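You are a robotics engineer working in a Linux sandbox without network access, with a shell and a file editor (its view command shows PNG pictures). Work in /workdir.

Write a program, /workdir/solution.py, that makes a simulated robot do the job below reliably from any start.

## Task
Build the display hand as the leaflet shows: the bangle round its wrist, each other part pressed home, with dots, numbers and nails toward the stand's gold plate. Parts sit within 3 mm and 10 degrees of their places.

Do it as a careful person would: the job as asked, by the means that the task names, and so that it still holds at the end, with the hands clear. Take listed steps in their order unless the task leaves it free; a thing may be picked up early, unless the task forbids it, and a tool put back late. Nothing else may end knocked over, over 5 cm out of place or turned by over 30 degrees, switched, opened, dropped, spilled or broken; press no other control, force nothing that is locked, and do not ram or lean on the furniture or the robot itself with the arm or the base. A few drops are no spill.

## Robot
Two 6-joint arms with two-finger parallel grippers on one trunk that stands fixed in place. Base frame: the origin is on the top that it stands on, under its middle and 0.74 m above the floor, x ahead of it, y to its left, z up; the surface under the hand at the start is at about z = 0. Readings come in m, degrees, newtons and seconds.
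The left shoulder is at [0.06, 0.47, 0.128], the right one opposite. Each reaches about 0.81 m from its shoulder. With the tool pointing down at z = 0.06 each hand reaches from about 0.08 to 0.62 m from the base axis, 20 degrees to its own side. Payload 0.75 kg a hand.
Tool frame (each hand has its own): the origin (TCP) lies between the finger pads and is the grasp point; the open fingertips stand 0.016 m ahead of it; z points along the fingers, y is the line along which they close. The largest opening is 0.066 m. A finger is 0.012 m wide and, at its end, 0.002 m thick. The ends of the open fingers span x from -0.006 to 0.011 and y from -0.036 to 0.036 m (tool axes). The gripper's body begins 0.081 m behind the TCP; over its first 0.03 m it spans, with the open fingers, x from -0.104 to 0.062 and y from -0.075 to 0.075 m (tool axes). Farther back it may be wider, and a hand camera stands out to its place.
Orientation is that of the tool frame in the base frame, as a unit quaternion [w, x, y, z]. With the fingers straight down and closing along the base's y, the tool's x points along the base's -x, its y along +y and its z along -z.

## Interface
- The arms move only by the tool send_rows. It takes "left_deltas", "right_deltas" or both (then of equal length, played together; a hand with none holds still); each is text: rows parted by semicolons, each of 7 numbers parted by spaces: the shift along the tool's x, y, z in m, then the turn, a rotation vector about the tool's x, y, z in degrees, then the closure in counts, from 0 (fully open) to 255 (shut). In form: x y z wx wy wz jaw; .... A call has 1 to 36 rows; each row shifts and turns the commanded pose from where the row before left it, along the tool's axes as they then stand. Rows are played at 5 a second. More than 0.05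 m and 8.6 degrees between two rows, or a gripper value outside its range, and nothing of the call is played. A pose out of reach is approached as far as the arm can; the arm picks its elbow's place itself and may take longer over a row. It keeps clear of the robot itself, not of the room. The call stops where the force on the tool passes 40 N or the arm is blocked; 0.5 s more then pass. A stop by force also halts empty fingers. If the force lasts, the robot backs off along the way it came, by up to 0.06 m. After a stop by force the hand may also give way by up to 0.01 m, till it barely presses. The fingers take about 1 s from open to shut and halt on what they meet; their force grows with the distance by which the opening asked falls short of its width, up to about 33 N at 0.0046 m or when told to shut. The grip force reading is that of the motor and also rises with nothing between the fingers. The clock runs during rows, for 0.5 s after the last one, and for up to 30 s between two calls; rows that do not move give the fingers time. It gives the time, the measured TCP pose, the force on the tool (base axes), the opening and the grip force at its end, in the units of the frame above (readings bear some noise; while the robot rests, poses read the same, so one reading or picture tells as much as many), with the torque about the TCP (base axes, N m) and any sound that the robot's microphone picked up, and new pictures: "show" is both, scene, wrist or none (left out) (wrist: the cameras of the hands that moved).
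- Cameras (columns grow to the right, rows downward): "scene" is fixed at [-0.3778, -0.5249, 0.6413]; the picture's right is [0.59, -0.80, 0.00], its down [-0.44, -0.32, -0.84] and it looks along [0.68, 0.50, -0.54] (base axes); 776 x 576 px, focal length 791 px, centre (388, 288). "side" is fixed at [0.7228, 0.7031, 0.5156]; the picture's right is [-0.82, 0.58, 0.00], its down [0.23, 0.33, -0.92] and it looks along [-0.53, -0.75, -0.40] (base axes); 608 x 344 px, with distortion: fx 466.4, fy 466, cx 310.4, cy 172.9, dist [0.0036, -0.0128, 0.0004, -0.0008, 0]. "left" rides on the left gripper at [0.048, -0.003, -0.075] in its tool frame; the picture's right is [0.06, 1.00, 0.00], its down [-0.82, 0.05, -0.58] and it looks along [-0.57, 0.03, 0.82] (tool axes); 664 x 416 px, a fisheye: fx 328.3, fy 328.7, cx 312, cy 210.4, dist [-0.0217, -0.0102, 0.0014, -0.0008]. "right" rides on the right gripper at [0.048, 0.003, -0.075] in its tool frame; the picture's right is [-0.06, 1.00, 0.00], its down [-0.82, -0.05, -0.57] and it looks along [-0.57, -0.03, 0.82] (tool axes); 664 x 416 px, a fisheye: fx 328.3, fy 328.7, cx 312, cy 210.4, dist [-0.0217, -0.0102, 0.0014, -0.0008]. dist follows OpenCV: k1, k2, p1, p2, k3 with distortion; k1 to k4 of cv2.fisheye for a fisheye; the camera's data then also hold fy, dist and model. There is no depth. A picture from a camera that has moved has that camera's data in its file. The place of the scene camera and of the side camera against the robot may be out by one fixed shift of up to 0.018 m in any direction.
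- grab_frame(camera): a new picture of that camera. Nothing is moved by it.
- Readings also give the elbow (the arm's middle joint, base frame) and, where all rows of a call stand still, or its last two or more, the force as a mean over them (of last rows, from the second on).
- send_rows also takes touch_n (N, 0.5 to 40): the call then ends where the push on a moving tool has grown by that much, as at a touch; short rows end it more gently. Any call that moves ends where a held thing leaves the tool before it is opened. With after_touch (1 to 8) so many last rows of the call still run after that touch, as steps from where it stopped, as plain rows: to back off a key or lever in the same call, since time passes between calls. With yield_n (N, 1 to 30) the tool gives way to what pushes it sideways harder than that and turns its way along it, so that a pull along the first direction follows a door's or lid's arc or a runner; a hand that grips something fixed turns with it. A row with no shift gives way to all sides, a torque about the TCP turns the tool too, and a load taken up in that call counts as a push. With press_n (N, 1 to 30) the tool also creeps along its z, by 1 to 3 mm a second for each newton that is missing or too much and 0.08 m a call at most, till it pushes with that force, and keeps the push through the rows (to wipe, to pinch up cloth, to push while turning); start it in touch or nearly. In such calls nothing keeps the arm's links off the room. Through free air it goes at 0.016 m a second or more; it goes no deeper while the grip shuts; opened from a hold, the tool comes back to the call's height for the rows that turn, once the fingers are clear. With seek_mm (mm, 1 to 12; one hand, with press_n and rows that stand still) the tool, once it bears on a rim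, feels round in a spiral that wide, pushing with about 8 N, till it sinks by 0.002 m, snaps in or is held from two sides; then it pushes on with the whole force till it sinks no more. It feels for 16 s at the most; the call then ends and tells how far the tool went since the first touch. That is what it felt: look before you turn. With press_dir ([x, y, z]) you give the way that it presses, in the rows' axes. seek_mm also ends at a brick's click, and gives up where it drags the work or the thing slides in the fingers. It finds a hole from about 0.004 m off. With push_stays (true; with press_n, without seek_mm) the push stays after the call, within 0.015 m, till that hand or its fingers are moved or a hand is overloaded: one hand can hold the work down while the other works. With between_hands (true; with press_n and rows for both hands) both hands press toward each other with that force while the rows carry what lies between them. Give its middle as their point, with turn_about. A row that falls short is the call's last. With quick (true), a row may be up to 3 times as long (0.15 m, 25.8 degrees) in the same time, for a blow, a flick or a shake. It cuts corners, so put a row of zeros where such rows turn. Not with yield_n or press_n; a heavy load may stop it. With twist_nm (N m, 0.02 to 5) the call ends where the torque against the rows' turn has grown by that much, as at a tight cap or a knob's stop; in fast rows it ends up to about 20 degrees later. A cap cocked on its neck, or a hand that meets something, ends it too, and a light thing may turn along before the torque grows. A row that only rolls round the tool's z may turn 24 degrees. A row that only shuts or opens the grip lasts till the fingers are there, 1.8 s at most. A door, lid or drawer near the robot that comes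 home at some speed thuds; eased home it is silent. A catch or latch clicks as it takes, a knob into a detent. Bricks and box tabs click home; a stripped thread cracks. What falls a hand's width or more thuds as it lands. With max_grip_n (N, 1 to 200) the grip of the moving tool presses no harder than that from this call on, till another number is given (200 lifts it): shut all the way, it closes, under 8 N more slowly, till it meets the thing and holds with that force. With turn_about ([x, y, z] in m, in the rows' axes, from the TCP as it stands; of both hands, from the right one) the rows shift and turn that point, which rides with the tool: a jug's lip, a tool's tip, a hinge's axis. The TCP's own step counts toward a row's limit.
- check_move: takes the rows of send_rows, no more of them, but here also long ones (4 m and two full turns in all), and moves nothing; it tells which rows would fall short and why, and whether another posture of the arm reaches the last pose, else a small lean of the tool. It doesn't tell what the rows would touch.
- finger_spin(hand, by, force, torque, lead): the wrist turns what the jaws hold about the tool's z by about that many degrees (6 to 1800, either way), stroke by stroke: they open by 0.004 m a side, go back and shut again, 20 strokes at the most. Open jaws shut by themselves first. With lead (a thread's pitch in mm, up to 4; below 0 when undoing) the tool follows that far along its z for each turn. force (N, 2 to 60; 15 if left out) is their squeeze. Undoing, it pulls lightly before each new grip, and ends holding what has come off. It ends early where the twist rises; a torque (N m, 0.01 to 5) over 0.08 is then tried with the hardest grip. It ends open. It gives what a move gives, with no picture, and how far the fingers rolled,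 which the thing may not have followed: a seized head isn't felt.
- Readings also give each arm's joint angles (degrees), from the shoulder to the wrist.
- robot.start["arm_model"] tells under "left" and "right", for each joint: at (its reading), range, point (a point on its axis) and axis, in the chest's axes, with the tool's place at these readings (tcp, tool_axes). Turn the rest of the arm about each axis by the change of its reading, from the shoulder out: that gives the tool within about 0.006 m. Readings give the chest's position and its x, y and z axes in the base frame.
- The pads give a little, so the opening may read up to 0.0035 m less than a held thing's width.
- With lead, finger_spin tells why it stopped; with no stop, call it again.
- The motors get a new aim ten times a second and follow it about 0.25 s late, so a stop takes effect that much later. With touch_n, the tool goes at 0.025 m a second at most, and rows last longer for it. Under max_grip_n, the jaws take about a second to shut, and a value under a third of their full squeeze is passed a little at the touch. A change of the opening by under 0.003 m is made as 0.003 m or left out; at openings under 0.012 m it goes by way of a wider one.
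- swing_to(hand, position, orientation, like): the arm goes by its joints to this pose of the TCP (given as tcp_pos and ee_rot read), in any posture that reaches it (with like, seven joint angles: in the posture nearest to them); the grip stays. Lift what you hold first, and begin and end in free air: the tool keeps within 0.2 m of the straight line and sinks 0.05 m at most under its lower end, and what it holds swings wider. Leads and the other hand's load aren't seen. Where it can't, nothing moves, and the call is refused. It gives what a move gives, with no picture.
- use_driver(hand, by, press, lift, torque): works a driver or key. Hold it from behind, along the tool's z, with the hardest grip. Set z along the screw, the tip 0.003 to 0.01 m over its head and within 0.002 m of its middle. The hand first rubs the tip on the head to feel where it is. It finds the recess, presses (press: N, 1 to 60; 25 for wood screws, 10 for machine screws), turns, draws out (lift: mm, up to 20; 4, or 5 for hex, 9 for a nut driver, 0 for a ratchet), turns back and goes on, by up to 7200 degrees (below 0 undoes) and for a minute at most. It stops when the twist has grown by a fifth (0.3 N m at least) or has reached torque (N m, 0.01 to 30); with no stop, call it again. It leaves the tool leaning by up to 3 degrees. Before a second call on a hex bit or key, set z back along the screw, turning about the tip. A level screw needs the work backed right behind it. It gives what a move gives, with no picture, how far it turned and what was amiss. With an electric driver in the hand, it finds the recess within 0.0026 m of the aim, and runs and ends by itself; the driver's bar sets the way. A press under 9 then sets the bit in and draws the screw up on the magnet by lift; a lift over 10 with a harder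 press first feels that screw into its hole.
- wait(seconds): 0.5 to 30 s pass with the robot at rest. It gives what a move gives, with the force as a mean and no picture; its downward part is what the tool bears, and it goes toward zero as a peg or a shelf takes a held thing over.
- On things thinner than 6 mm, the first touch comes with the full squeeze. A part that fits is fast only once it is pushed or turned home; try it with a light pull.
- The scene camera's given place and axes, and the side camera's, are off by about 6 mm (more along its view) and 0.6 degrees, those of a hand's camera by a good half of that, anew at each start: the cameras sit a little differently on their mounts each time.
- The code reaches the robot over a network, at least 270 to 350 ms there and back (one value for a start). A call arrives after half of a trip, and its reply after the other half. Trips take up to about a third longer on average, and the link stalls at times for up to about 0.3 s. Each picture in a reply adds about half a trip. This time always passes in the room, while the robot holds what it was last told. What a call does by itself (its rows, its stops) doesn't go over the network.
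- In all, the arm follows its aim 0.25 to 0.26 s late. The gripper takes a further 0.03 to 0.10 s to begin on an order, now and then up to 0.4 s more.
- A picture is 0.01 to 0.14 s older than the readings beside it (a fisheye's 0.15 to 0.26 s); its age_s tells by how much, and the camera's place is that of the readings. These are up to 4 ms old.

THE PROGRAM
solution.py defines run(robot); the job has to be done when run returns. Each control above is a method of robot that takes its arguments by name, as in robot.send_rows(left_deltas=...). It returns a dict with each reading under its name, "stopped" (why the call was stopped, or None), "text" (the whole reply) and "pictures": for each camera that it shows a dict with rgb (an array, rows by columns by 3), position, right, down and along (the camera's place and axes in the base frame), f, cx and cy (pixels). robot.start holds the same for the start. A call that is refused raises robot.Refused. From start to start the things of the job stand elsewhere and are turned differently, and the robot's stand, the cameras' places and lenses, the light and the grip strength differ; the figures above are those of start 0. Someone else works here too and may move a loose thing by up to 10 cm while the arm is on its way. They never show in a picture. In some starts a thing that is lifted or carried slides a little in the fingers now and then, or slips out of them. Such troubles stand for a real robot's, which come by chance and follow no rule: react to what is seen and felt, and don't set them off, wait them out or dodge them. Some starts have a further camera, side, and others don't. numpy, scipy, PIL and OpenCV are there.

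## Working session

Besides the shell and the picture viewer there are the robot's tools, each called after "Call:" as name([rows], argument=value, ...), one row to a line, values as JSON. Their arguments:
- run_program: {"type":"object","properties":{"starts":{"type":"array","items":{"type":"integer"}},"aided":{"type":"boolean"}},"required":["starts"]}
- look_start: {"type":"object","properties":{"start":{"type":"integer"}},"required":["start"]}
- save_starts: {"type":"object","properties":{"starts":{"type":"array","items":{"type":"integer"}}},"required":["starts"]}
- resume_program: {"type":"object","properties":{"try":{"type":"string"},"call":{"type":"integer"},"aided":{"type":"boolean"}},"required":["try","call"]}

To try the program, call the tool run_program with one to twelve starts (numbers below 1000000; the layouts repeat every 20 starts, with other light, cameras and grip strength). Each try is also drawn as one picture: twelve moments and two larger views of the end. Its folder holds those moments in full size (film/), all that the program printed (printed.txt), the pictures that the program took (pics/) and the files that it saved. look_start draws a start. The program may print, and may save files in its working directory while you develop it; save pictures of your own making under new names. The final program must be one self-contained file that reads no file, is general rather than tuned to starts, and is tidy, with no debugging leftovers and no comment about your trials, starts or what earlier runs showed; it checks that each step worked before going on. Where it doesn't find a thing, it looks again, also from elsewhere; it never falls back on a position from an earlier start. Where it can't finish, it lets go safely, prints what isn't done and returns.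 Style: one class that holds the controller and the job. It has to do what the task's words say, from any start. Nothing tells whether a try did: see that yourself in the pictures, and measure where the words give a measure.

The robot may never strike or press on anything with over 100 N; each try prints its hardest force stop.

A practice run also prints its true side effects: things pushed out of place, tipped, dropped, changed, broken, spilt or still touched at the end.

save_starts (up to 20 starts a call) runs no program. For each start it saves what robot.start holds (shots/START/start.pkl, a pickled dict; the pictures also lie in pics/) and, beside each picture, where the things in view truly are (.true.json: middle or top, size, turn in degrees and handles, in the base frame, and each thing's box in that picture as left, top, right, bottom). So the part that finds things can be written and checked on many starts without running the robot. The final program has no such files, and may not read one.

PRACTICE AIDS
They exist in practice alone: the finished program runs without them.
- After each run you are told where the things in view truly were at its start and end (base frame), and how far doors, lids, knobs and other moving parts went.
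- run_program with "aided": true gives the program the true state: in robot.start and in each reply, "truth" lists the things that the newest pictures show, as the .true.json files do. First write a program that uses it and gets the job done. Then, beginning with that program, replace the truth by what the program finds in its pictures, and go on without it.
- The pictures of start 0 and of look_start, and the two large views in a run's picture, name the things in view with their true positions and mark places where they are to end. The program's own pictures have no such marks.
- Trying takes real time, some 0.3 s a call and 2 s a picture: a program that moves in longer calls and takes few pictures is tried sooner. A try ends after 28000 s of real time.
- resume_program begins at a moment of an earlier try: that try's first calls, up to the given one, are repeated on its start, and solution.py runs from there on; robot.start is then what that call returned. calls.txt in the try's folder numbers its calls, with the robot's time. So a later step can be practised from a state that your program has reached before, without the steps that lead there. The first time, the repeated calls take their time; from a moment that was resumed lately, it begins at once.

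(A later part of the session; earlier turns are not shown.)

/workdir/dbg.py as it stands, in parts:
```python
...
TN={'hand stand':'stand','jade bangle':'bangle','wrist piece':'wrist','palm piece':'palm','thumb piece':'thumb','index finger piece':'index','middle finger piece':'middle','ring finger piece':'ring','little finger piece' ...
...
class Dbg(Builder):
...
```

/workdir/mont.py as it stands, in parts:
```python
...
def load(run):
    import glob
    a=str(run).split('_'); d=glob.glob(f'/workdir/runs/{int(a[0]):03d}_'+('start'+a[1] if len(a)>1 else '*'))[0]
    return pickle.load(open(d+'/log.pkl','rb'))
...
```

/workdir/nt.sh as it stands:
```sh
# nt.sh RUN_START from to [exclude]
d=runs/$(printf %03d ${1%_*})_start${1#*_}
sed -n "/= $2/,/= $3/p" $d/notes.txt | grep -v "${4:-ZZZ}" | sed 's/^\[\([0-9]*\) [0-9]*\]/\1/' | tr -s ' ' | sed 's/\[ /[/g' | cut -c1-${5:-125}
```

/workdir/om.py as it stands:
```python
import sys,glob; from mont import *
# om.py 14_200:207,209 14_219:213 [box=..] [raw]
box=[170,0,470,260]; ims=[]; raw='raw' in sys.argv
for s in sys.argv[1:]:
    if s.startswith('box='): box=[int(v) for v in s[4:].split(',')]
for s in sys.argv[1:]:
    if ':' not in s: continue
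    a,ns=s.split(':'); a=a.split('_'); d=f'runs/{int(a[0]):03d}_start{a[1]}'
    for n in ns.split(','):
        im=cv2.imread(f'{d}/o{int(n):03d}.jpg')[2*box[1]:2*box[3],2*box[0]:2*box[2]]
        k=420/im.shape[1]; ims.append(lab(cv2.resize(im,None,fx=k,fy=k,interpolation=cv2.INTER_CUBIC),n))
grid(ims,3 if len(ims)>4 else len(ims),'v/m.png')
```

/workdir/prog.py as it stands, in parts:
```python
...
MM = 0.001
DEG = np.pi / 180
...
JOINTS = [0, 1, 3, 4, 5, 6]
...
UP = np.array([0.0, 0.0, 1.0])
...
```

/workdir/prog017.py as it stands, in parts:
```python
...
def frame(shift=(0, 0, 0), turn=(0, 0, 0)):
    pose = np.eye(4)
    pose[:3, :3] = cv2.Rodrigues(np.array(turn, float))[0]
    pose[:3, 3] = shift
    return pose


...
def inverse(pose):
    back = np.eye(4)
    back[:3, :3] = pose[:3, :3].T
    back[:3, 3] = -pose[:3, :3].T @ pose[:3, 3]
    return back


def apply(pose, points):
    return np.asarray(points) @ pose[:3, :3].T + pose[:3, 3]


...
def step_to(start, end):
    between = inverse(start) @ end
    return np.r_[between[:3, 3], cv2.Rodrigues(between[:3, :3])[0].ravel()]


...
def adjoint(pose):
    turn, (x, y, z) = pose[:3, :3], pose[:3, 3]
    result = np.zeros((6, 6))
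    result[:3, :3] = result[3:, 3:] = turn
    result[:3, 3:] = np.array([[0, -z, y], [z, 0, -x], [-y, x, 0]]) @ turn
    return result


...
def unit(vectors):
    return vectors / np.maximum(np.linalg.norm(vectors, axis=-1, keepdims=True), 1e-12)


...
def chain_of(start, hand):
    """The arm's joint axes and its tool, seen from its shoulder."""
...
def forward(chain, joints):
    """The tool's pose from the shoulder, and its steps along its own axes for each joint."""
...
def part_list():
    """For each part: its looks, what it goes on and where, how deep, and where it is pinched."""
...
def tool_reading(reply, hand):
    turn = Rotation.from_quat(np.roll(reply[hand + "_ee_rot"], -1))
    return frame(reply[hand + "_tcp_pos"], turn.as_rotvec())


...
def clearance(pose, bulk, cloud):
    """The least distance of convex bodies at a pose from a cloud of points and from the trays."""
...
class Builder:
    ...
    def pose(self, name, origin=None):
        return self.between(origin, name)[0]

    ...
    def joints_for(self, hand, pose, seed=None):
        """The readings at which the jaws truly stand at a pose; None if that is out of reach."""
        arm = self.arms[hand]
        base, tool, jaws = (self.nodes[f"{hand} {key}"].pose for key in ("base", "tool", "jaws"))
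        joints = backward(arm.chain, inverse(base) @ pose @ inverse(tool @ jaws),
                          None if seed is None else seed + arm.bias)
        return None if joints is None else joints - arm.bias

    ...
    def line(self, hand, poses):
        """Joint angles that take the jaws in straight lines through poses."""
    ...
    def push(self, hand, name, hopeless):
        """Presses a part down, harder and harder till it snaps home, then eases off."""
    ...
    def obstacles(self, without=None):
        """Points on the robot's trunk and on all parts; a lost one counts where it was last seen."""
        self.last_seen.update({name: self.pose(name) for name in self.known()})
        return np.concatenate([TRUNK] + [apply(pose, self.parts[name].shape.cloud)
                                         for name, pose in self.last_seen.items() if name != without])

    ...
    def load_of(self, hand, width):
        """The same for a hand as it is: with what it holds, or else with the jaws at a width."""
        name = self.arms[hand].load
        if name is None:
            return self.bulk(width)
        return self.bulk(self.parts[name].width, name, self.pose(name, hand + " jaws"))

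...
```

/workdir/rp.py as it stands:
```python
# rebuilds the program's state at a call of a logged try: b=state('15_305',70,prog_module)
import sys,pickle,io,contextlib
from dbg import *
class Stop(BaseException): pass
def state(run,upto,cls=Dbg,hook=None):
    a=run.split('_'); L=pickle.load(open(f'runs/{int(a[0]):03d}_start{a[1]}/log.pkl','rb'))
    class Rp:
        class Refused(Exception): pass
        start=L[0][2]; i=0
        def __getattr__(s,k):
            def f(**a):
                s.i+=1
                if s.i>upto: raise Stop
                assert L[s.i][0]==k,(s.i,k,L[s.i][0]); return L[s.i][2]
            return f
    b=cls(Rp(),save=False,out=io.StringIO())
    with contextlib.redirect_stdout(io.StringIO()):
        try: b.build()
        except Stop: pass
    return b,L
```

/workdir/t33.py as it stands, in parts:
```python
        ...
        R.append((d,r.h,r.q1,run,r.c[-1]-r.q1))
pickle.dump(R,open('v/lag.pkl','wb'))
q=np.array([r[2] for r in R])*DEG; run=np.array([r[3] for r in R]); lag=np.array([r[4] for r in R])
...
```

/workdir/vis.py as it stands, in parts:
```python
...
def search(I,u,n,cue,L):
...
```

View /workdir/v/a.jpg

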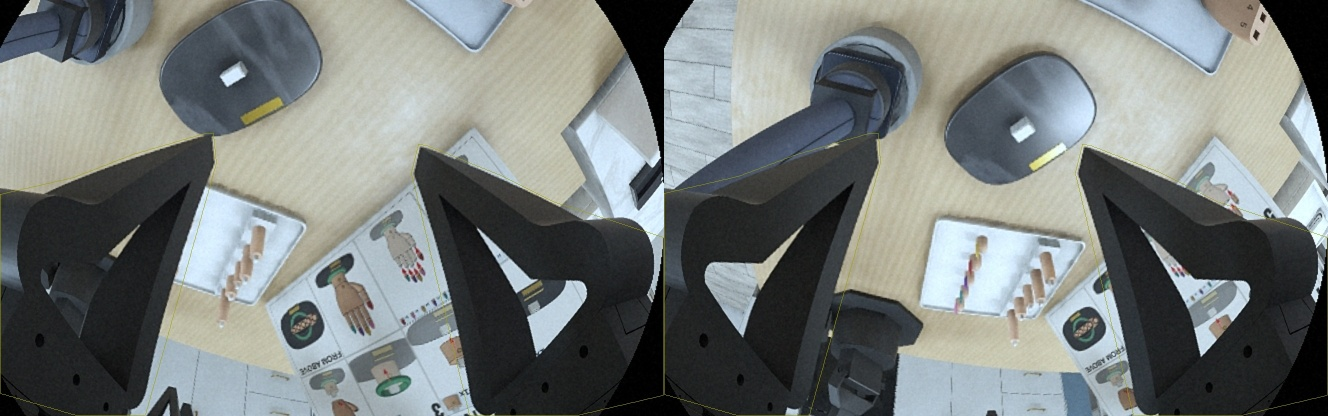

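```bash
cd /workdir && cat > t35.py <<'E'
import sys,pickle,re,glob
from dbg import *
# per nail: grasp tilt, widths along the way, true foot height relative to the read TCP at grip / lifted / hover
for d in sorted(glob.glob(f'runs/{sys.argv[1]}_start*')):
    L=pickle.load(open(d+'/log.pkl','rb')); N=open(d+'/notes.txt').read()
    for m in re.finditer(r'===== (\w+ nail) 0\n(.*?)(?======|\Z)',N,re.S):
        t=m.group(2); g=re.search(r'\[(\d+) \d+\] gripped (\S+) want (\S+) F \[(.*?)\] \[(.*?)\]',t)
        if not g: continue
        n=int(g.group(1)); pl=re.search(r'at \[(.*?)\] z \[(.*?)\] y \[(.*?)\]',t)
        ws=[L[k][2].get('right_width') for k in range(n,min(n+12,len(L)))]; ws=[w*1000 for w in ws if w]
        T=re.findall(r'TRUTH est \[(.*?)\] true \[(.*?)\] tilt (\d+)',t); H=re.findall(r'held \[(.*?)\]',t)
        f=lambda s:np.array(s.split(),float)
        if not T: continue
        e=np.mean([f(b)[:3]-f(a)[:3] for a,b,c in T[:3]],0)
        P=re.findall(r'(?:push|sunk) \[(.*?)\] F',t)
        print(d[-3:],m.group(1)[:3],'z%.1f'%f(pl.group(1))[2],f(pl.group(2))[:2],'y',f(pl.group(3))[:2],'at',f(g.group(5))[:3],'w',g.group(3),'%.1f %.1f %.1f'%(ws[0],ws[1],ws[-1]),'slid %.1f'%(e[2]+f(H[1])[2]),'exy',e[:2],'tilt',[int(c) for a,b,c in T[:4]],'n',len(P),'end',f(P[-1])[:3])
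E
python3 t35.py 017 | tr -s ' ' | sed 's/\[ /[/g'
```

```text
312 thu z18.1 [0.2 0.1] y [-0.5 0.9] at [1. 0.3 -0.6] w 16.8 16.8 16.8 16.8 slid -1.1 exy [0.9 0.9] tilt [1, 1, 1, 3] n 5 end [-2.9 -2.2 -0.2]
314 thu z19.5 [-0. 0.] y [-0. -1.] at [-0.6 -0.6 0.2] w 16.8 17.2 17.2 17.2 slid 0.6 exy [0.1 0.7] tilt [1, 0, 0, 1] n 3 end [-0. 0.1 0.4]
314 lit z19.5 [-0. -0.] y [0.3 -1. ] at [-0.1 0.2 0.6] w 12.9 12.5 12.5 12.5 slid 0.4 exy [-0.2 -0.2] tilt [1, 1, 1, 3] n 2 end [0.3 0.9 -0.6]
314 ind z19.5 [-0. 0.] y [-0. -1.] at [-0.3 -1.4 0.2] w 14.6 14.8 14.8 14.8 slid 0.2 exy [0.4 0.9] tilt [1, 1, 1, 2] n 4 end [-0.6 0.8 0.2]
314 rin z19.5 [-0. -0.] y [0.5 -0.9] at [1.7 -0.8 -0.5] w 14.1 13.8 13.8 13.8 slid 0.6 exy [0.7 -0.1] tilt [1, 0, 0, 2] n 5 end [-0.2 0.7 -0.8]
314 mid z19.5 [-0. -0.] y [0.5 -0.9] at [0.7 -0.5 -0.7] w 14.9 14.8 14.8 14.8 slid 0.8 exy [-0.6 -0. ] tilt [1, 1, 1, 1] n 4 end [-0.1 0.2 -0.4]
315 thu z19.5 [-0. 0.] y [-0. -1.] at [1.1 -0.4 0. ] w 16.8 17.2 17.2 17.2 slid 0.4 exy [0.4 -0.2] tilt [0, 0, 1, 5] n 3 end [-0.9 -0. 0.8]
315 lit z19.5 [0. -0.] y [0.3 1. ] at [-1.2 0.8 -0.1] w 12.9 12.8 12.6 12.6 slid 0.6 exy [-0.4 0.3] tilt [2, 1, 2, 3] n 4 end [0.2 0.7 -0.5]
315 ind z19.5 [-0. -0.] y [0.3 -1. ] at [1.1 -0.1 -0.3] w 14.6 14.6 14.4 14.4 slid 0.1 exy [0. 1.] tilt [1, 1, 2] n 2 end [-0.3 0.2 0.2]
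315 rin z19.5 [0. -0.] y [0.5 0.9] at [0.6 -0.6 0.3] w 14.1 14.0 14.0 14.0 slid 0.6 exy [-0.9 0.2] tilt [2, 1, 1] n 2 end [0.1 0.3 0.2]
315 mid z19.5 [0. -0.] y [0.5 0.9] at [-0.2 0.6 0.5] w 14.9 14.8 14.8 14.8 slid 0.8 exy [-0.7 -0.4] tilt [2, 1, 1, 2] n 2 end [-0.1 0.3 -0.8]
316 thu z19.5 [-0. 0.] y [-0. -1.] at [0.3 -0.6 -0.4] w 16.8 17.1 17.1 17.1 slid 0.2 exy [-0.4 0.4] tilt [1, 0, 0, 2] n 4 end [-0.1 0.8 0.7]
316 lit z19.5 [-0. -0.] y [0.3 -1. ] at [0.9 -0.3 -0.2] w 12.9 12.6 12.6 12.6 slid -0.3 exy [-0.2 0.4] tilt [2, 2, 2, 3] n 6 end [0. 1. -2.2]
316 ind z19.6 [-0.1 -0. ] y [0.3 -1. ] at [0.6 0.5 0.5] w 14.6 14.7 14.4 14.4 slid 0.3 exy [-0.3 0.2] tilt [3, 2, 2, 3] n 7 end [1. 1.4 -2.7]
316 rin z19.6 [-0.1 -0.1] y [0.5 -0.9] at [0.3 0.3 0.1] w 14.1 13.8 13.8 13.8 slid 0.2 exy [-0.6 0.9] tilt [0, 1, 0, 2] n 5 end [0.3 1.3 -0.4]
316 mid z19.6 [-0.1 -0. ] y [0.3 -1. ] at [0.7 0. -0.2] w 14.9 15.0 15.0 14.7 slid 0.0 exy [-0.8 0. ] tilt [1, 1, 2] n 2 end [0.2 0.8 0.7]
317 thu z18.1 [-0.1 0. ] y [-0. -1.] at [0. 0.3 -0.6] w 16.8 16.9 16.9 16.9 slid 0.8 exy [0.4 0.5] tilt [2, 1, 1] n 2 end [-0.6 -0. 0.4]
318 thu z19.5 [-0. 0.] y [-0. -1.] at [-0.2 -1.4 0.3] w 16.8 16.8 16.8 16.0 slid 3.4 exy [-0.6 -0.6] tilt [2, 1, 0, 1] n 72 end [-1.4 -0. 0.9]
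319 thu z19.6 [-0.1 0. ] y [-0. -1.] at [0.2 -1.6 -0.1] w 16.8 17.0 17.0 17.0 slid 0.3 exy [0.3 0.4] tilt [1, 1, 0, 0] n 4 end [0.6 0.8 0.3]
319 lit z19.5 [-0. -0.] y [0.3 -1. ] at [1.1 -0.7 0.3] w 12.9 13.0 13.0 12.7 slid -0.8 exy [-0.3 0.1] tilt [2, 1, 2] n 2 end [0.6 0.5 1.1]
319 ind z19.6 [-0.2 -0.1] y [0.3 -1. ] at [-0.7 -0.4 -0.1] w 14.6 14.6 14.6 14.6 slid -0.6 exy [-0.2 -0. ] tilt [0, 1, 1, 2] n 3 end [1.2 1.8 0.4]
319 rin z19.6 [-0.1 -0.1] y [0.5 -0.9] at [0.3 0.2 0.8] w 14.1 13.9 13.9 13.9 slid -0.2 exy [0.8 -0. ] tilt [1, 1, 1, 3] n 4 end [0.5 0.9 -0.7]
319 mid z19.6 [-0.1 -0. ] y [0.3 -1. ] at [0.9 0.7 -0.1] w 14.9 14.9 14.9 14.9 slid -0.5 exy [-0.1 0.3] tilt [2, 1, 2, 3] n 5 end [0.9 1. 0.1]
404 thu z19.5 [0. 0.] y [0. 1.] at [0.3 0.2 -0.6] w 16.8 17.1 17.1 17.1 slid -0.1 exy [-0.1 0.5] tilt [1, 3, 2, 7] n 2 end [-1. 0.5 0.5]
404 lit z19.4 [0.3 0. ] y [0. 1.] at [0.9 -0.5 0.4] w 12.9 13.1 13.1 13.1 slid -0.2 exy [-0.2 0.6] tilt [1, 1, 1, 6] n 20 end [-3.8 0.6 -2.7]
406 thu z19.6 [-0.1 0. ] y [-0. -1.] at [-0.2 0.1 -0.4] w 16.8 17.3 17.3 17.1 slid 1.0 exy [-0.5 -0.3] tilt [1, 1, 1, 0] n 4 end [0.8 -0.3 -0.8]
406 lit z19.5 [-0. 0.] y [-0.3 -1. ] at [-0.7 -0.2 -0.5] w 12.9 12.7 12.7 12.7 slid 0.2 exy [-1.1 0.8] tilt [1, 1, 1] n 2 end [0.6 -0.1 1. ]
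406 ind z19.6 [-0.1 0. ] y [-0.3 -1. ] at [0.6 0.1 -0.4] w 14.6 14.6 14.4 14.4 slid 0.4 exy [-0.5 0.1] tilt [1, 2, 1, 0] n 4 end [0.7 -0.2 -0.4]
406 rin z19.5 [-0. 0.] y [-0.5 -0.9] at [0.2 0. 0. ] w 14.1 13.9 13.9 13.9 slid 0.1 exy [-0.4 0.4] tilt [1, 1, 1] n 2 end [0.1 -0.2 -0.4]
406 mid z19.6 [-0.1 0.1] y [-0.5 -0.9] at [0. -0.8 -0.7] w 14.9 14.8 14.8 14.8 slid 0.1 exy [-0.6 -0.2] tilt [0, 1, 0, 1] n 4 end [1.1 -0.6 0.2]
```

```bash
cd /workdir && sh nt.sh 17_312 'index 0' 'ring 0' 'miss\|held\|way' 140; grep -n 'shifted stand' runs/017_start312/notes.txt | cut -c1-120
```

```text
323 ===== index 0
323 plan index cost 1.77 risk 0.0 0.0 spin 0.0 at [-0. -0.7 48.1] z [0. 0.2 -1. ] y [-1. 0. 0.] q [71.8 36.1 39.7 1.9 91.1 1.5]
[325] look sta 0.94/96/0.3 ban 0.88/52/2.8 ind 0.80/104/0.4 rin 0.74/104/0.1 mid 0.83/93/0.2
331 at [-0.3 0.9 0.6 0.4 0.2 0.4] q [56.7 14.7 103.6 -9.7 54.1 60.6]
332 gripped 14.8 want 15.0 F [-0.8 -0.8 0.6] [-0.4 0.8 0.6 0.4 0.2 0.4]
[334] look sta 0.95/89/0.4 ban 0.80/35/0.4 ind 0.85/93/0.8 rin 0.71/114/0.3 mid 0.79/82/0.1
[336] look sta 1.00/19/0.2 pal 0.82/238/0.2 thu 0.89/55/0.2 lit 0.75/58/0.2 ind 0.70/92/0.3
336 TRUTH est [30.7 8.4 30.4 0.1 0.5 0.3] true [31.9 8.9 30. -1. ] tilt 0 0 estyaw-true 1.0 -0.3
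[340] look sta 0.99/34/0.4 wri 0.26/31/0.6 ban 0.68/28/0.4 pal 0.75/248/0.3 thu 0.89/59/0.1 lit 0.69/61/0.2 ind 0.69/73/0.3
340 TRUTH est [-2.2 0.9 18.6 -0.8 0. 0.4] true [-1.8 2.8 18. -1. ] tilt 1 0 estyaw-true 1.1 -0.3
349 TRUTH est [1.4 -0.8 18.2 0.1 -0.3 -0.2] true [2. 0.8 18. -1. ] tilt 1 0 estyaw-true 0.5 -0.3
359 sunk [-0.1 -1.9 2. 0.8 -0.1 -0.1] F [2.5 10.9 5.9]
360 TRUTH est [-0.1 -1.9 2. 0.8 -0.1 -0.1] true [0.4 -0.8 2. -1. ] tilt 1 0 estyaw-true 0.6 -0.3
361 push [-0.2 -1.9 1.8 1.1 0.1 0.1] F [3.5 9.8 9.9] w 14.8
362 push [0. -3.3 1.6 0.8 0. -0. ] F [1.4 6.1 10.1] w 14.8
363 push [-0.1 -3.9 1.4 0.7 0.1 0.2] F [-0.5 1.3 11.5] w 14.8
364 push [-0.2 -4.1 1.3 0.7 0.1 0. ] F [3.4 10.9 20.6] w 14.8
365 push [-0.3 -4.7 1.2 0.4 0.1 -0. ] F [3.2 11.6 24.9] w 14.8
366 push [-0.4 -5.4 -0.3 0.2 0.2 -0.1] F [2.4 7.8 24.8] w 14.8
367 push [-0.2 -8.2 -6. -0.8 0.2 -0.1] F [2.9 8.4 24.3] w 15.2
[369] look sta 0.99/48/0.4 wri 0.36/50/0.2
369 shifted bangle 0.68 -> 0.82 [-1.3 -0.7 2.1 -0.7 0.3 -0. ]
[369] look ban 0.82/81/2.6 pal 0.76/245/0.4 thu 0.76/69/0.2 lit 0.76/52/0.1 ind 0.66/55/8.9
369 slid index 8.9
369 TRUTH est [-0.5 -6.9 3.6 -0.4 0.1 -0.1] true [0.7 -1.7 1. 0. ] tilt 4 0 estyaw-true -0.3 -0.2
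[372] look sta 0.99/38/0.3 wri 0.51/33/0.1 ban 0.86/44/1.0 pal 0.73/208/0.2 thu 0.86/50/0.1 lit 0.68/52/0.1 ind 0.77/70/0.7
372 seated index [-0.4 -0.1 3.5 1.5 0.1 -0.6] False
[374] look sta 0.99/30/0.1 ban 0.81/18/0.6 pal 0.72/210/0.2 thu 0.92/52/0.1 lit 0.64/52/0.1 ind 0.78/73/0.5
387 at [-0.4 -1.2 0.1 0.4 0.7 -0.4] q [71.8 34.1 42.9 1.5 88.9 1.4]
392 push [-0.5 -0.2 3.8 1.6 0.2 -0.3] F [2.6 8.3 10. ] w 0.0
393 push [-0.5 -0.2 3.8 1.6 0.2 -0.3] F [0. 2. 10.] w 0.0
394 push [-0.5 -0.2 3.8 1.6 0.2 -0.3] F [-0.7 -1.4 12.5] w 0.0
395 push [-0.5 -0.2 3.8 1.6 0.2 -0.3] F [1.5 5.9 17.9] w 0.0
396 push [-0.5 -0.2 3.8 1.6 0.2 -0.3] F [-1.9 -3.7 17.3] w 0.0
397 push [-0.5 -0.2 3.8 1.6 0.2 -0.3] F [4. 12.6 31.1] w 0.0
398 push [-0.5 -0.2 3.8 1.6 0.2 -0.3] F [0.6 3.9 30.9] w 0.0
399 ! stopped in row 3 (right hand): the force on the tool passed its limit at 41 N (the readings are from after the stop); the commanded po
399 push [-0.5 -0.2 3.8 1.6 0.2 -0.3] F [1.6 4.7 2.3] w 0.0
400 TROUBLE index it has not snapped home
400 ===== index 1
403 plan index cost 1.68 risk 0.0 0.0 spin 0.0 at [-0. -2.3 47.9] z [0. 0.3 -0.9] y [-1. 0. 0.] q [71.8 27.8 55.1 1.9 76.9 1.5]
[406] look pal 0.75/189/0.5 thu 0.87/55/0.3 lit 0.80/58/0.3 ind 0.72/81/0.7
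411 at [0.9 -0.3 -1.1 0.2 0.5 -0.1] q [71.9 25.9 62.1 1.7 71. 2.3]
412 gripped 14.4 want 15.0 F [2. 9. 1.1] [0.9 -0.3 -1.1 0.2 0.5 -0.1]
[414] look sta 1.00/15/0.1 pal 0.75/243/0.1 thu 0.87/59/0.2 lit 0.78/61/0.1 ind 0.65/90/1.6
[416] look sta 0.99/29/0.2 pal 0.80/250/0.2 thu 0.86/40/0.1 lit 0.83/56/0.1 ind 0.63/90/0.1
416 TRUTH est [-28.1 -8.5 29.9 -0.5 -0.3 0.1] true [-27.9 -7.3 29. 0. ] tilt 1 0 estyaw-true 0.2 0.1
[420] look sta 0.99/19/0.1 pal 0.79/241/0.1 thu 0.90/61/0.1 lit 0.79/64/0.2 ind 0.63/81/0.4
420 TRUTH est [-0.6 -1.5 20.5 -0.9 -0. 0.4] true [0.1 0.2 20. 0. ] tilt 1 0 estyaw-true 0.5 0.1
423 TRUTH est [0.4 -0.1 16.6 -0.7 0.1 -0.1] true [0.7 1.4 16. 0. ] tilt 0 0 estyaw-true -0.0 0.1
427 sunk [0.3 -0.2 9.8 -0.3 0.1 -0.1] F [2.7 8.5 6. ]
428 TRUTH est [0.3 -0.2 9.8 -0.3 0.1 -0.1] true [0.7 1.4 9. 0. ] tilt 2 0 estyaw-true 0.0 0.1
429 push [-0.1 -3. 6.1 -1. 0.3 0. ] F [0.2 -0.1 -0.9] w 14.4
430 push [-0.2 -5.8 2.7 -1.8 0.3 0. ] F [-0.7 -1.4 -0.5] w 14.4
431 push [-0.3 -6.3 2.2 -2. 0.3 0. ] F [1.5 4.7 7.7] w 14.4
432 push [-0.3 -6.5 2. -2. 0.3 0.1] F [2.6 7.8 15.6] w 14.4
433 push [-0.2 -6.9 1.9 -2. 0.3 -0.1] F [3.4 12.4 20.5] w 14.4
434 push [-0.8 -8.5 1.7 -2.4 0.5 -0.1] F [0.4 2.6 19.3] w 14.4
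435 push [-1.3 -10.4 0.4 -2.8 0.4 -0. ] F [0.7 3.3 22.5] w 14.4
436 push [-1.9 -12.6 -4.5 -3.8 0.5 0. ] F [2.4 9.2 26. ] w 14.8
438 shifted stand 0.66 -> 0.97 [-2.8 0.4 -0.1 -0. 0. 2.8]
[438] look sta 0.97/43/2.8 wri 0.34/52/0.6 ban 0.79/50/0.9 pal 0.74/249/0.4 thu 0.80/71/0.2 lit 0.80/46/0.2 ind 0.45/56/7.3
438 TRUTH est [-0.4 -10.6 -3.7 -3.8 0.5 -2.7] true [1.1 -2.7 2. 1. ] tilt 5 0 estyaw-true -3.6 0.1
[441] look sta 1.00/30/0.2 wri 0.36/32/1.4 ban 0.80/19/0.5 pal 0.77/220/0.3 thu 0.88/54/0.2 lit 0.80/57/0.2 ind 0.75/74/0.3
441 seated index [-0.2 -0.2 2.9 1.4 0.3 0.3] False
[443] look sta 1.00/26/0.0 pal 0.76/210/0.0 thu 0.93/50/0.1 lit 0.73/49/0.1 ind 0.83/71/0.3
449 at [-0.5 0.2 3. -0.4 0.9 -0.1] q [71.6 34.2 43.2 3.4 89. -3. ]
449 TROUBLE index the jaws do not get to it
449 ===== index 2
[454] look sta 1.00/25/0.1 pal 0.79/214/0.1 thu 0.93/50/0.1 lit 0.81/51/0.1 ind 0.82/74/0.3
465 at [-0.6 -0.9 -0.1 0.3 0.5 -0.4] q [71.7 33.6 43.9 2.8 88.5 -3.4]
469 push [-0.3 -0.2 3.3 1.5 0.3 1.1] F [2.8 11. 11.4] w 0.0
470 push [-0.3 -0.2 3.3 1.5 0.3 1.1] F [2.6 8.5 11.1] w 0.0
471 push [-0.3 -0.2 3.3 1.5 0.3 1.1] F [-0.8 -3.1 10.6] w 0.0
472 push [-0.3 -0.2 3.3 1.5 0.3 1.1] F [2. 7.2 18. ] w 0.0
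473 push [-0.3 -0.2 3.3 1.5 0.3 1.1] F [-1.7 -2. 16.1] w 0.0
474 push [-0.3 -0.2 3.3 1.5 0.3 1.1] F [0.4 5.6 26.7] w 0.0
475 ! stopped in row 3 (right hand): the force on the tool passed its limit at 40 N (the readings are from after the stop); the commanded po
475 push [-0.3 -0.2 3.3 1.5 0.3 1.1] F [0.8 4.4 3. ] w 0.0
476 TROUBLE index it has not snapped home
476 ===== index 3
479 plan index cost 1.57 risk 0.0 0.0 spin 0.0 at [-0. -0.7 48.1] z [0. 0.2 -1. ] y [-1. 0. 0.] q [72. 35.3 41.1 2.4 90.5 -1.7]
[482] look sta 0.98/30/0.6 ban 0.80/18/0.3 pal 0.77/214/0.2 thu 0.89/53/0.2 lit 0.71/55/0.4 ind 0.72/78/0.2
486 at [0.8 -0.1 2.2 -0.1 0.5 -0.2] q [71.7 32.3 50.7 3.1 82.9 -3.1]
487 gripped 14.8 want 15.0 F [2.7 8.4 1.3] [1. -0.2 2. 0. 0.4 -0.1]
[489] look sta 1.00/32/0.1 ban 0.80/23/0.4 pal 0.79/248/0.1 thu 0.90/57/0.2 lit 0.78/59/0.2 ind 0.73/81/2.0
[491] look sta 1.00/21/0.1 pal 0.81/245/0.3 thu 0.90/56/0.1 lit 0.78/57/0.2 ind 0.71/97/0.7
491 TRUTH est [32. 7.6 28. -0.1 0.1 -0.2] true [32.3 9. 27. -1. ] tilt 0 0 estyaw-true 0.4 -0.4
[495] look sta 1.00/29/0.2 ban 0.80/18/0.3 pal 0.81/251/0.2 thu 0.93/59/0.1 lit 0.80/61/0.1 ind 0.71/84/0.4
495 TRUTH est [0.8 1.5 22. -0.3 -0. -0.2] true [0.7 3.7 21. -1. ] tilt 0 0 estyaw-true 0.5 -0.3
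499 TRUTH est [-0.1 -0. 15. -0.9 0. 0.2] true [-0.1 2.5 14. 0. ] tilt 0 0 estyaw-true -0.1 -0.3
502 sunk [0.2 -0.2 10.4 -0.5 -0. 0.3] F [3.4 11.8 5.7]
503 TRUTH est [0.2 -0.2 10.4 -0.5 -0. 0.3] true [0.1 1.6 10. 0. ] tilt 1 0 estyaw-true -0.0 -0.3
504 push [0.2 -0.9 7.6 -0.8 -0. 0.1] F [2.8 8.5 3.2] w 14.8
[509] look sta 0.99/18/0.1 pal 0.79/233/0.2 thu 0.89/52/0.1 lit 0.74/54/0.1 ind 0.71/99/0.1
509 TRUTH est [30.4 5.8 35.5 -0.1 -0.1 0.3] true [30.6 7.6 35. 0. ] tilt 1 0 estyaw-true -0.0 -0.3
[513] look sta 1.00/28/0.4 pal 0.77/247/0.1 thu 0.94/55/0.1 lit 0.79/57/0.1 ind 0.71/89/0.2
513 TRUTH est [-1.8 0.5 30.1 0.5 -0.2 0.3] true [-2. 2.1 30. 0. ] tilt 0 0 estyaw-true -0.0 -0.3
517 TRUTH est [0. -0. 18.8 -0.1 -0.2 0.3] true [-0.1 2.5 19. 0. ] tilt 0 0 estyaw-true -0.0 -0.3
526 sunk [0.3 -0.4 2.2 0. -0.4 0.4] F [2.3 7.8 4.7]
527 TRUTH est [0.3 -0.4 2.2 0. -0.4 0.4] true [-0.8 1.3 2. 0. ] tilt 1 0 estyaw-true 0.1 -0.3
528 push [-0.2 -0.7 1.9 0.4 -0.4 0.4] F [0.1 2.9 5.5] w 14.8
529 push [-0.1 -1.6 1.9 0.2 -0.4 0.4] F [2.2 4.7 10.2] w 14.8
530 push [-0.2 -3.7 1.5 -0.1 -0.3 0.6] F [2.7 10.1 16.4] w 14.8
531 push [-0. -4.9 1.1 -0.4 -0.4 0.5] F [-1.1 -3. 13.9] w 14.8
532 ! None snap F [2. 7. 19.1] w 14.8
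532 push [-0.1 -4.9 0.7 -0.5 -0.5 0.5] F [2. 7. 19.1] w 14.8
[536] look sta 1.00/29/0.2 ban 0.79/20/0.2 pal 0.81/214/0.1 thu 0.90/52/0.1 lit 0.79/53/0.1 ind 0.76/70/0.2
536 seated index [-0. -0. 0.1 0.1 -0. -0.3] True
536 ===== ring 0
364:[438 836]   shifted stand 0.66 -> 0.97 [-2.8  0.4 -0.1 -0.   0.   2.8]
```

```bash
cd /workdir && sh nt.sh 17_317 'thumb nail 0' 'little nail 2' 'miss\|held\|TRUTH' 140 | tail -42; python3 - <<'E'
import pickle
L=pickle.load(open('/workdir/runs/017_start317/log.pkl','rb')); last=None
for i,(k,a,r) in enumerate(L):
    for t in r.get('truth',[]):
        if t['name']=='hand stand':
            c=(t['centre'][:2],t['yaw'])
            if last is None or abs(c[0][0]-last[0][0])+abs(c[0][1]-last[0][1])>0.003: print(seen if last else '',i,r.get('time'),c); last=c
            seen=i
E
```

```text
390 TROUBLE little nail the stand is not where it was
390 ===== little nail 1
393 vantage right [322.8 -39.5 0. ] 0.34 22 50 0
[394] look litN 0.73/48/0.5
394 scores ['sta'] [[49]]
395 vantage right [452.8 -39.5 0. ] 0.34 22 41 0
[396] look litN 0.74/44/0.4
396 scores ['sta'] [[]]
397 vantage right [257.8 73.1 0. ] 0.34 22 61 0
[398] look litN 0.79/45/0.1
398 scores ['sta'] [[43]]
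399 vantage right [192.8 -39.5 0. ] 0.34 22 62 0
[400] look litN 0.80/44/0.2 midN 0.98/26/0.5
400 scores ['sta'] [[64]]
[400] look sta 0.77/151/0.2
401 vantage right [376.1 -105.9 18.9] 0.22 42 49 0
[402] look litN 0.53/45/0.3
402 scores ['sta'] [[72]]
[402] look sta 0.86/194/0.0
402 marks ['stand'] 0.5 -0.1
403 vantage right [376.1 -105.9 18.9] 0.22 42 99 0
[404] look litN 0.62/46/0.1
404 scores ['sta'] [[68]]
[404] look sta 0.82/190/0.0
404 marks ['stand'] 0.5 -0.1
405 vantage right [376.1 -105.9 18.9] 0.22 42 -1 80
[406] look litN 0.55/47/0.4 indN 0.95/30/1.0 rinN 0.96/32/0.1 midN 0.95/34/0.2
406 scores ['sta'] [[58]]
408 vantage right [376.1 -105.9 18.9] 0.22 42 149 0
[409] look litN 0.58/48/0.3 rinN 0.95/38/0.9 midN 0.96/39/0.1
409 scores ['sta'] [[52]]
411 vantage right [376.1 -105.9 18.9] 0.22 18 -51 40
[412] look litN 0.73/47/0.4 midN 0.94/25/0.7
412 scores ['sta'] [[59]]
413 vantage right [257.8 -152.1 0. ] 0.34 22 47 0
[414] look litN 0.75/47/0.2 rinN 0.79/28/0.3 midN 0.89/29/0.3
414 scores ['sta'] [[]]
415 vantage right [387.8 -152.1 0. ] 0.34 22 37 0
[416] look litN 0.71/47/0.2
416 scores ['sta'] [[50]]
416 TROUBLE little nail the stand is nowhere to be seen
416 ===== little nail 2
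 0 0.0 ([0.315, -0.038], -129.0)
374 375 720.7 ([0.338, -0.052], -151.0)
376 377 729.3 ([0.368, -0.106], 160.0)
409 410 822.9 ([0.367, -0.069], 159.0)
412 413 833.7 ([0.365, -0.066], 155.0)
453 454 975.5 ([0.369, -0.067], 160.0)
478 479 1064.7 ([0.387, -0.089], -176.0)
506 507 1161.2 ([0.389, -0.083], -172.0)
509 510 1172.4 ([0.388, -0.087], -174.0)
```

```bash
cd /workdir && sh nt.sh 17_317 'thumb nail 0' 'little nail 1' 'miss\|held\|TRUTH' 170 | head -24; grep -n '^37[0-9]' runs/017_start317/calls.txt | cut -c1-330; python3 om.py 17_317:366,375,377 box=60,0,600,330 2>&1 | tail -1; ls runs/017_start317/o3[67]*
```

```text
339 ===== thumb nail 0
339 plan thumb nail cost 4.47 risk 0.0 0.0 spin 0.0 at [-0.6 0. 18.1] z [-0.1 0. -1. ] y [-0. -1. 0.] q [59. 43.6 33.3 -3.1 98.5 9.8]
[341] look sta 0.94/81/0.4 wri 0.41/41/0.0 ban 0.77/71/0.2 pal 0.93/14/0.1 thuN 0.82/61/0.3 rinN 0.74/39/0.2 midN 0.86/52/0.1
346 at [0.5 0.9 -0.6 0.4 -0.3 0.4] q [41.1 2.7 130.2 4.4 44.3 -54.2]
347 gripped 16.9 want 16.8 F [2. 1.6 4. ] [0. 0.3 -0.6 0.6 -0.6 0.4]
[349] look sta 0.94/71/0.2 ban 0.76/56/0.1 thuN 0.77/47/0.9 rinN 0.65/64/0.7 midN 0.73/46/0.3
[351] look sta 0.99/43/0.7 ban 0.54/29/0.3 pal 0.83/80/0.3 thu 0.70/56/0.2 ind 0.69/86/0.3 rin 0.83/19/0.3 mid 0.80/112/0.3 thuN 0.78/61/0.7
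351 way [array([29.8, -29.8, 24.6]), array([0., 0., 12.])]
[355] look sta 0.97/44/0.5 pal 0.70/72/0.3 ind 0.75/58/0.3 mid 0.79/126/0.3 thuN 0.69/36/0.1
372 ! None snap F [6.5 10.7 7.8] w 16.8
372 sunk [-0.6 -0. 0.4 0.3 1.3 -0.1] F [6.5 10.7 7.8]
372 push [-0.6 -0. 0.4 0.3 1.3 -0.1] F [6.5 10.7 7.8] w 16.8
[376] look sta 0.09/41/1.6 ban 0.00/27/0.0 pal 0.24/80/2.5 ind 0.10/87/1.2 mid 0.13/139/7.7 thuN 0.12/45/3.6
376 seated thumb nail [0. 0. 0. 0. 0. 0.] True
376 ===== little nail 0
376 plan little nail cost 1.60 risk 0.0 0.0 spin 0.0 at [-2. 0. 19.5] z [-0. 0. -1.] y [-0. -1. 0.] q [60. 25.1 57. -1.7 99.4 10.3]
[378] look sta 0.06/64/1.1 ban 0.00/64/0.0 litN 0.73/45/1.0 indN 0.76/49/0.1 rinN 0.81/50/0.2 midN 0.87/47/0.3
385 at [-0.4 -0.8 -0.8 0.2 -0.2 -0. ] q [32.4 -2.2 135.8 -2.3 47.4 -58.3]
386 gripped 13.2 want 12.9 F [-0.3 0.3 3.5] [-0.4 -0.6 -0.6 0.2 -0.2 -0. ]
[388] look sta 0.08/34/0.1 litN 0.83/47/0.5 indN 0.71/61/0.8 rinN 0.76/61/0.3 midN 0.82/49/0.1
[390] look sta 0.07/151/1.8
390 TROUBLE little nail the stand is not where it was
390 ===== little nail 1
370:370 711.4 s send_rows
371:371 712.7 s send_rows
372:372 714.1 s send_rows
373:373 715.7 s send_rows
374:374 717.0 s send_rows
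375:375 720.7 s send_rows
376:376 721.0 s grab_frame
377:377 729.3 s send_rows
378:378 729.6 s grab_frame
379:379 732.5 s send_rows
TypeError: 'NoneType' object is not subscriptable
runs/017_start317/o376.jpg
runs/017_start317/o378.jpg
```

```bash
cd /workdir && cat > t36.py <<'E'
from rp import *
class D(Dbg):
    def outside(s,hand,pose):
        w=Dbg.outside(s,hand,pose)
        if len(s.robot.log)>372:
            a=s.arms[hand]; bulk,cloud=s.load_of(hand,a.opening),s.obstacles(a.load)
            print(len(s.robot.log),'open',a.opening,a.width,'q',a.joints/DEG,'asked',a.asked/DEG,'cl',clearance(pose,bulk,cloud)/MM,file=sys.stderr)
            for p in w: print((p[:3,3]-pose[:3,3])/MM,step_to(pose,p)/U,clearance(p,bulk,cloud)/MM,s.joints_for(hand,p)/DEG,file=sys.stderr)
        return w
b,L=state('17_317',376,D)
for k in range(370,378):
    r=L[k][2]; print(k,L[k][0],np.array(r.get('right_tcp_pos',[0]))*1000,r.get('right_width'),r.get('right_wrist_force'),r.get('heard'),[ (t['centre'],t['yaw']) for t in r.get('truth',[]) if t['name']=='hand stand'])
print(L[375][1])
E
python3 t36.py 2>&1 | cut -c1-1500
```

```text
375 open 0.021800000000000003 0.0218 q [59.9 40.1 43.7 -5.4 89.8 11.3] asked [59.5 38.8 44.7 -5.3 89.2 10.6] cl 1.8585089249785607
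[ 0.  0. 36.] [ -5.2  -1.2 -35.6   0.    0.    0. ] 4.055108558078064 [59.9 43.2 31.1 -5.5 99.3 10.8]
[ 21.1 -36.5  48.6] [  6.1 -41.6 -48.7   0.    0.    0. ] 15.799904520460275 [55.8 36.2 41.3 -4.9 95.9  7. ]
377 open 0.02486 0.0217 q [54.9 37.4 41.5 -5.  95.2  6.9] asked [55.  34.9 42.1 -4.6 95.3  5.7] cl 6.028001082935167
[ 0.  0. 40.] [ -0.   0. -40.   0.   0.   0.] 18.59997153124691 [ 32.5  -8.6 131.4  -2.3  58.5 -58.1]
370 send_rows [356.2   2.9 155.8] 0.0168 [5.8, 10.5, 9.0] None [([0.315, -0.038, 0.017], -129.0)]
371 send_rows [356.1   2.8 154.3] 0.0168 [5.1, 11.3, 6.9] None [([0.315, -0.038, 0.017], -129.0)]
372 send_rows [356.1   2.9 153.3] 0.0168 [6.5, 10.7, 7.8] snap [([0.315, -0.038, 0.017], -129.0)]
373 send_rows [356.2   3.1 153.4] 0.0168 [-2.1, -2.1, 0.6] None [([0.315, -0.038, 0.017], -129.0)]
374 send_rows [357.1   4.1 153.6] 0.0218 [0.9, 2.7, 2.1] None [([0.315, -0.038, 0.017], -129.0)]
375 send_rows [387.2 -34.4 190.4] 0.0217 [12.7, 16.3, 4.7] None [([0.338, -0.052, 0.017], -151.0)]
376 grab_frame [0] None None None [([0.338, -0.052, 0.017], -151.0)]
377 send_rows [ 279.6 -333.3   71.3] 0.0247 [4.6, 4.4, -0.2] None [([0.368, -0.106, 0.017], 160.0)]
{'right_deltas': '-0.002787 0.000252 -0.002882 -0.022630 -0.119320 -0.431222 171; -0.001218 -0.000605 -0.008902 -0.001650 0.005371 0.065067 171; -0.001506 -0.000731 -0.011007 -0.006463 0.007997 0.087687 171; -0.001300 -0.001034 -0.008910 0.122907 -0.014516 0.098184 171; -0.000470 -0.000218 -0.003405 -0.005493 0.003833 0.035965 171; 0.001603 -0.005869 -0.001819 -0.256136 0.009810 0.310501 171; 0.002331 -0.007437 -0.002088 0.007035 0.016609 -0.023869 171; 0.003166 -0.010143 -0.002859 0.008033 0.023993 -0.025999 171; 0.003152 -0.010127 -0.002866 0.006791 0.025271 -0.020578 171; 0.002301 -0.007405 -0.002101 0.004339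 0.019188 -0.012359 171; 0.000854 -0.002704 -0.000767 0.001486 0.007041 -0.004066 171; 0.000000 0.000000 0.000000 0.000000 0.000000 0.000000 171'}
```

```bash
cd /workdir && cat > t37.py <<'E'
import sys,pickle,re,glob
from dbg import *
NT={v:k for k,v in TN.items()}; P=part_list(); R=[]
for d in sorted(glob.glob(f'runs/017_start*')):
    L=pickle.load(open(d+'/log.pkl','rb')); N=open(d+'/notes.txt').read()
    for m in re.finditer(r'===== ([a-z ]+) \d\n(.*?)(?======|\Z)',N,re.S):
        name=m.group(1); hand='left' if name in('wrist','palm','bangle') else 'right'; ch=chain_of(L[0][2],hand)
        if name=='bangle': continue
        for s in re.finditer(r'\[(\d+) \d+\]   TRUTH[^\n]*\n(?:[^\n]*!.*?\n)?\[(\d+) \d+\]   sunk[^\n]*\n[^\n]*TRUTH[^\n]*\n((?:\[\d+ \d+\]   (?:push|!)[^\n]*\n)+)',m.group(2)):
            k0=int(s.group(1))-1; ks=[int(s.group(2))]+[int(k) for k in re.findall(r'\[(\d+) \d+\]   push',s.group(3))]
            def st(k):
                r=L[k][2]; T={t['name']:t for t in r['truth']}
                if NT[name] not in T: return None
                return tool_reading(r,hand),np.array(T[NT[name]]['centre']),T[NT[name]].get('tilt',0),np.array(r[hand+'_joint angles'])[JOINTS],r[hand+'_wrist_force'][2],r.get('heard')
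            a=st(k0)
            if a is None: continue
            rad=unit((a[0][:3,3]-ch.shoulder[:3,3])*(1,1,0)); ax=np.array([rad,np.cross(UP,rad),UP]); c0=apply(inverse(a[0]),a[1])
            for i,k in enumerate(ks):
                b=st(k)
                if b is None or b[5]: break
                R.append((d[-3:],P[name].kind,i,*(ax@a[0][:3,2])[:2],*(ax@(apply(b[0],c0)-a[1])/MM),*(ax@(b[1]-a[1])/MM),b[2],b[4],*(b[3]-a[3])))
            break
pickle.dump(R,open('v/push.pkl','wb'))
E
python3 t37.py; python3 - <<'E'
import pickle,numpy as np
np.set_printoptions(precision=2,suppress=True,linewidth=200)
R=pickle.load(open('/workdir/v/push.pkl','rb'))
for kind in('wrist','palm','finger','nail'):
    A=np.array([r[2:] for r in R if r[1]==kind and r[0]!='318' or r[1]==kind!='nail'],float); print(kind,len(A))
    for lo,hi in((0,0),(1,2),(3,9)):
        B=A[(A[:,0]>=lo)&(A[:,0]<=hi)]
        if len(B)<3: continue
        out=[]
        for j in(0,1):
            X=np.c_[np.ones(len(B)),B[:,1+j]]
            out+=['rt'[j],'read',np.linalg.lstsq(X,B[:,3+j],rcond=None)[0],'true-read',np.linalg.lstsq(X,B[:,6+j]-B[:,3+j],rcond=None)[0]]
        print(' ',lo,hi,len(B),*out,'dz %.1f'%np.mean(B[:,8]-B[:,5]),'tilt %.1f'%B[:,9].mean(),'F %.0f'%B[:,10].mean())
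E
```

```text
wrist 28
  0 0 9 r read [ 0.45 -5.66] true-read [-0.02  5.86] t read [-0.22 -1.6 ] true-read [0.05 1.38] dz -0.2 tilt 0.9 F 11
  1 2 15 r read [ 0.54 -8.14] true-read [-0.12  6.37] t read [-0.18  0.86] true-read [-0.1  -3.69] dz -0.2 tilt 0.9 F 15
  3 9 4 r read [-0.86  5.1 ] true-read [-0.05  8.2 ] t read [-0.11  1.45] true-read [ 0.06 -4.96] dz 0.1 tilt 0.5 F 16
palm 33
  0 0 9 r read [-0.55  1.03] true-read [-0.46  5.71] t read [-0.44  0.48] true-read [ 0.05 -4.61] dz -0.5 tilt 0.8 F 6
  1 2 14 r read [-0.63 -1.82] true-read [-0.62  7.27] t read [-0.54  1.26] true-read [ 0.04 -5.97] dz -0.9 tilt 0.6 F 8
  3 9 10 r read [-1.35 -6.01] true-read [-0.41 12.47] t read [-0.48 -4.54] true-read [ 0.09 -1.64] dz -1.2 tilt 1.0 F 11
finger 223
  0 0 47 r read [-0.48 -0.22] true-read [ 0.09 -1.  ] t read [ 0.01 -4.11] true-read [-0.04  0.71] dz -0.1 tilt 0.7 F 7
  1 2 92 r read [-0.67 -5.22] true-read [0.01 0.58] t read [-0.04 -5.21] true-read [0.05 0.33] dz 0.1 tilt 1.0 F 9
  3 9 84 r read [ -1.04 -14.15] true-read [0.03 4.79] t read [ 0.14 -5.75] true-read [0.15 0.03] dz 0.6 tilt 2.5 F 16
nail 68
  0 0 22 r read [-0.27 -1.14] true-read [-0.11 -0.78] t read [-0.16  1.35] true-read [-0.02 -4.73] dz 0.1 tilt 2.5 F 8
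  1 2 35 r read [-0.68 -2.39] true-read [-0.02 -0.36] t read [-0.19  0.47] true-read [-0.05 -3.47] dz 0.1 tilt 2.4 F 9
  3 9 11 r read [-1.29 -4.23] true-read [ 0.17 -2.77] t read [-0.48 -0.75] true-read [-0.23 -4.69] dz 0.2 tilt 4.6 F 14
```

```bash
cd /workdir && cat > t38.py <<'E'
import pickle,glob
from dbg import *
np.set_printoptions(precision=2)
S=pickle.load(open('shots/0/start.pkl','rb')); CH={h:chain_of(S,h) for h in('left','right')}
rows=[]
for d in sorted(glob.glob('runs/017_start*')):
    for hand,q,run,lag,ri,fa,load in pickle.load(open(d+'/lags.pkl','rb')):
        T,J=forward(CH[hand],q*DEG)
        def lever(z):
            spot=inverse(T)@frame(apply(T,(0,0,z))); return (adjoint(inverse(spot))@J)[2]
        rows.append((int(d[-3:]),hand=='right',q,run,lag,ri,fa,lever(-0.12)))
pickle.dump(rows,open('v/lag.pkl','wb'))
im=np.full((600,1500,3),255,np.uint8); cols={}
for k,j in enumerate((1,2,4)):
    for y in range(-3,2): cv2.line(im,(k*500,int(200-y*130)),(k*500+490,int(200-y*130)),(200,200,200)); cv2.putText(im,str(y),(k*500,int(200-y*130)),0,.4,(0,0,0))
    for s,h,q,run,lag,ri,fa,lv in rows:
        if abs(run[j])>2:
            x=-lv[j]*(700 if j==1 else 1200 if j==2 else 2500)+(250 if j==4 else 0)
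            cv2.circle(im,(int(k*500+x),int(200-lag[j]*130)),2,((255,0,0) if h else (255,200,0)) if run[j]>0 else ((0,0,255) if h else (0,160,255)),-1)
cv2.imwrite('v/a.png',im)
E
python3 t38.py
```

```text
(no output)
```

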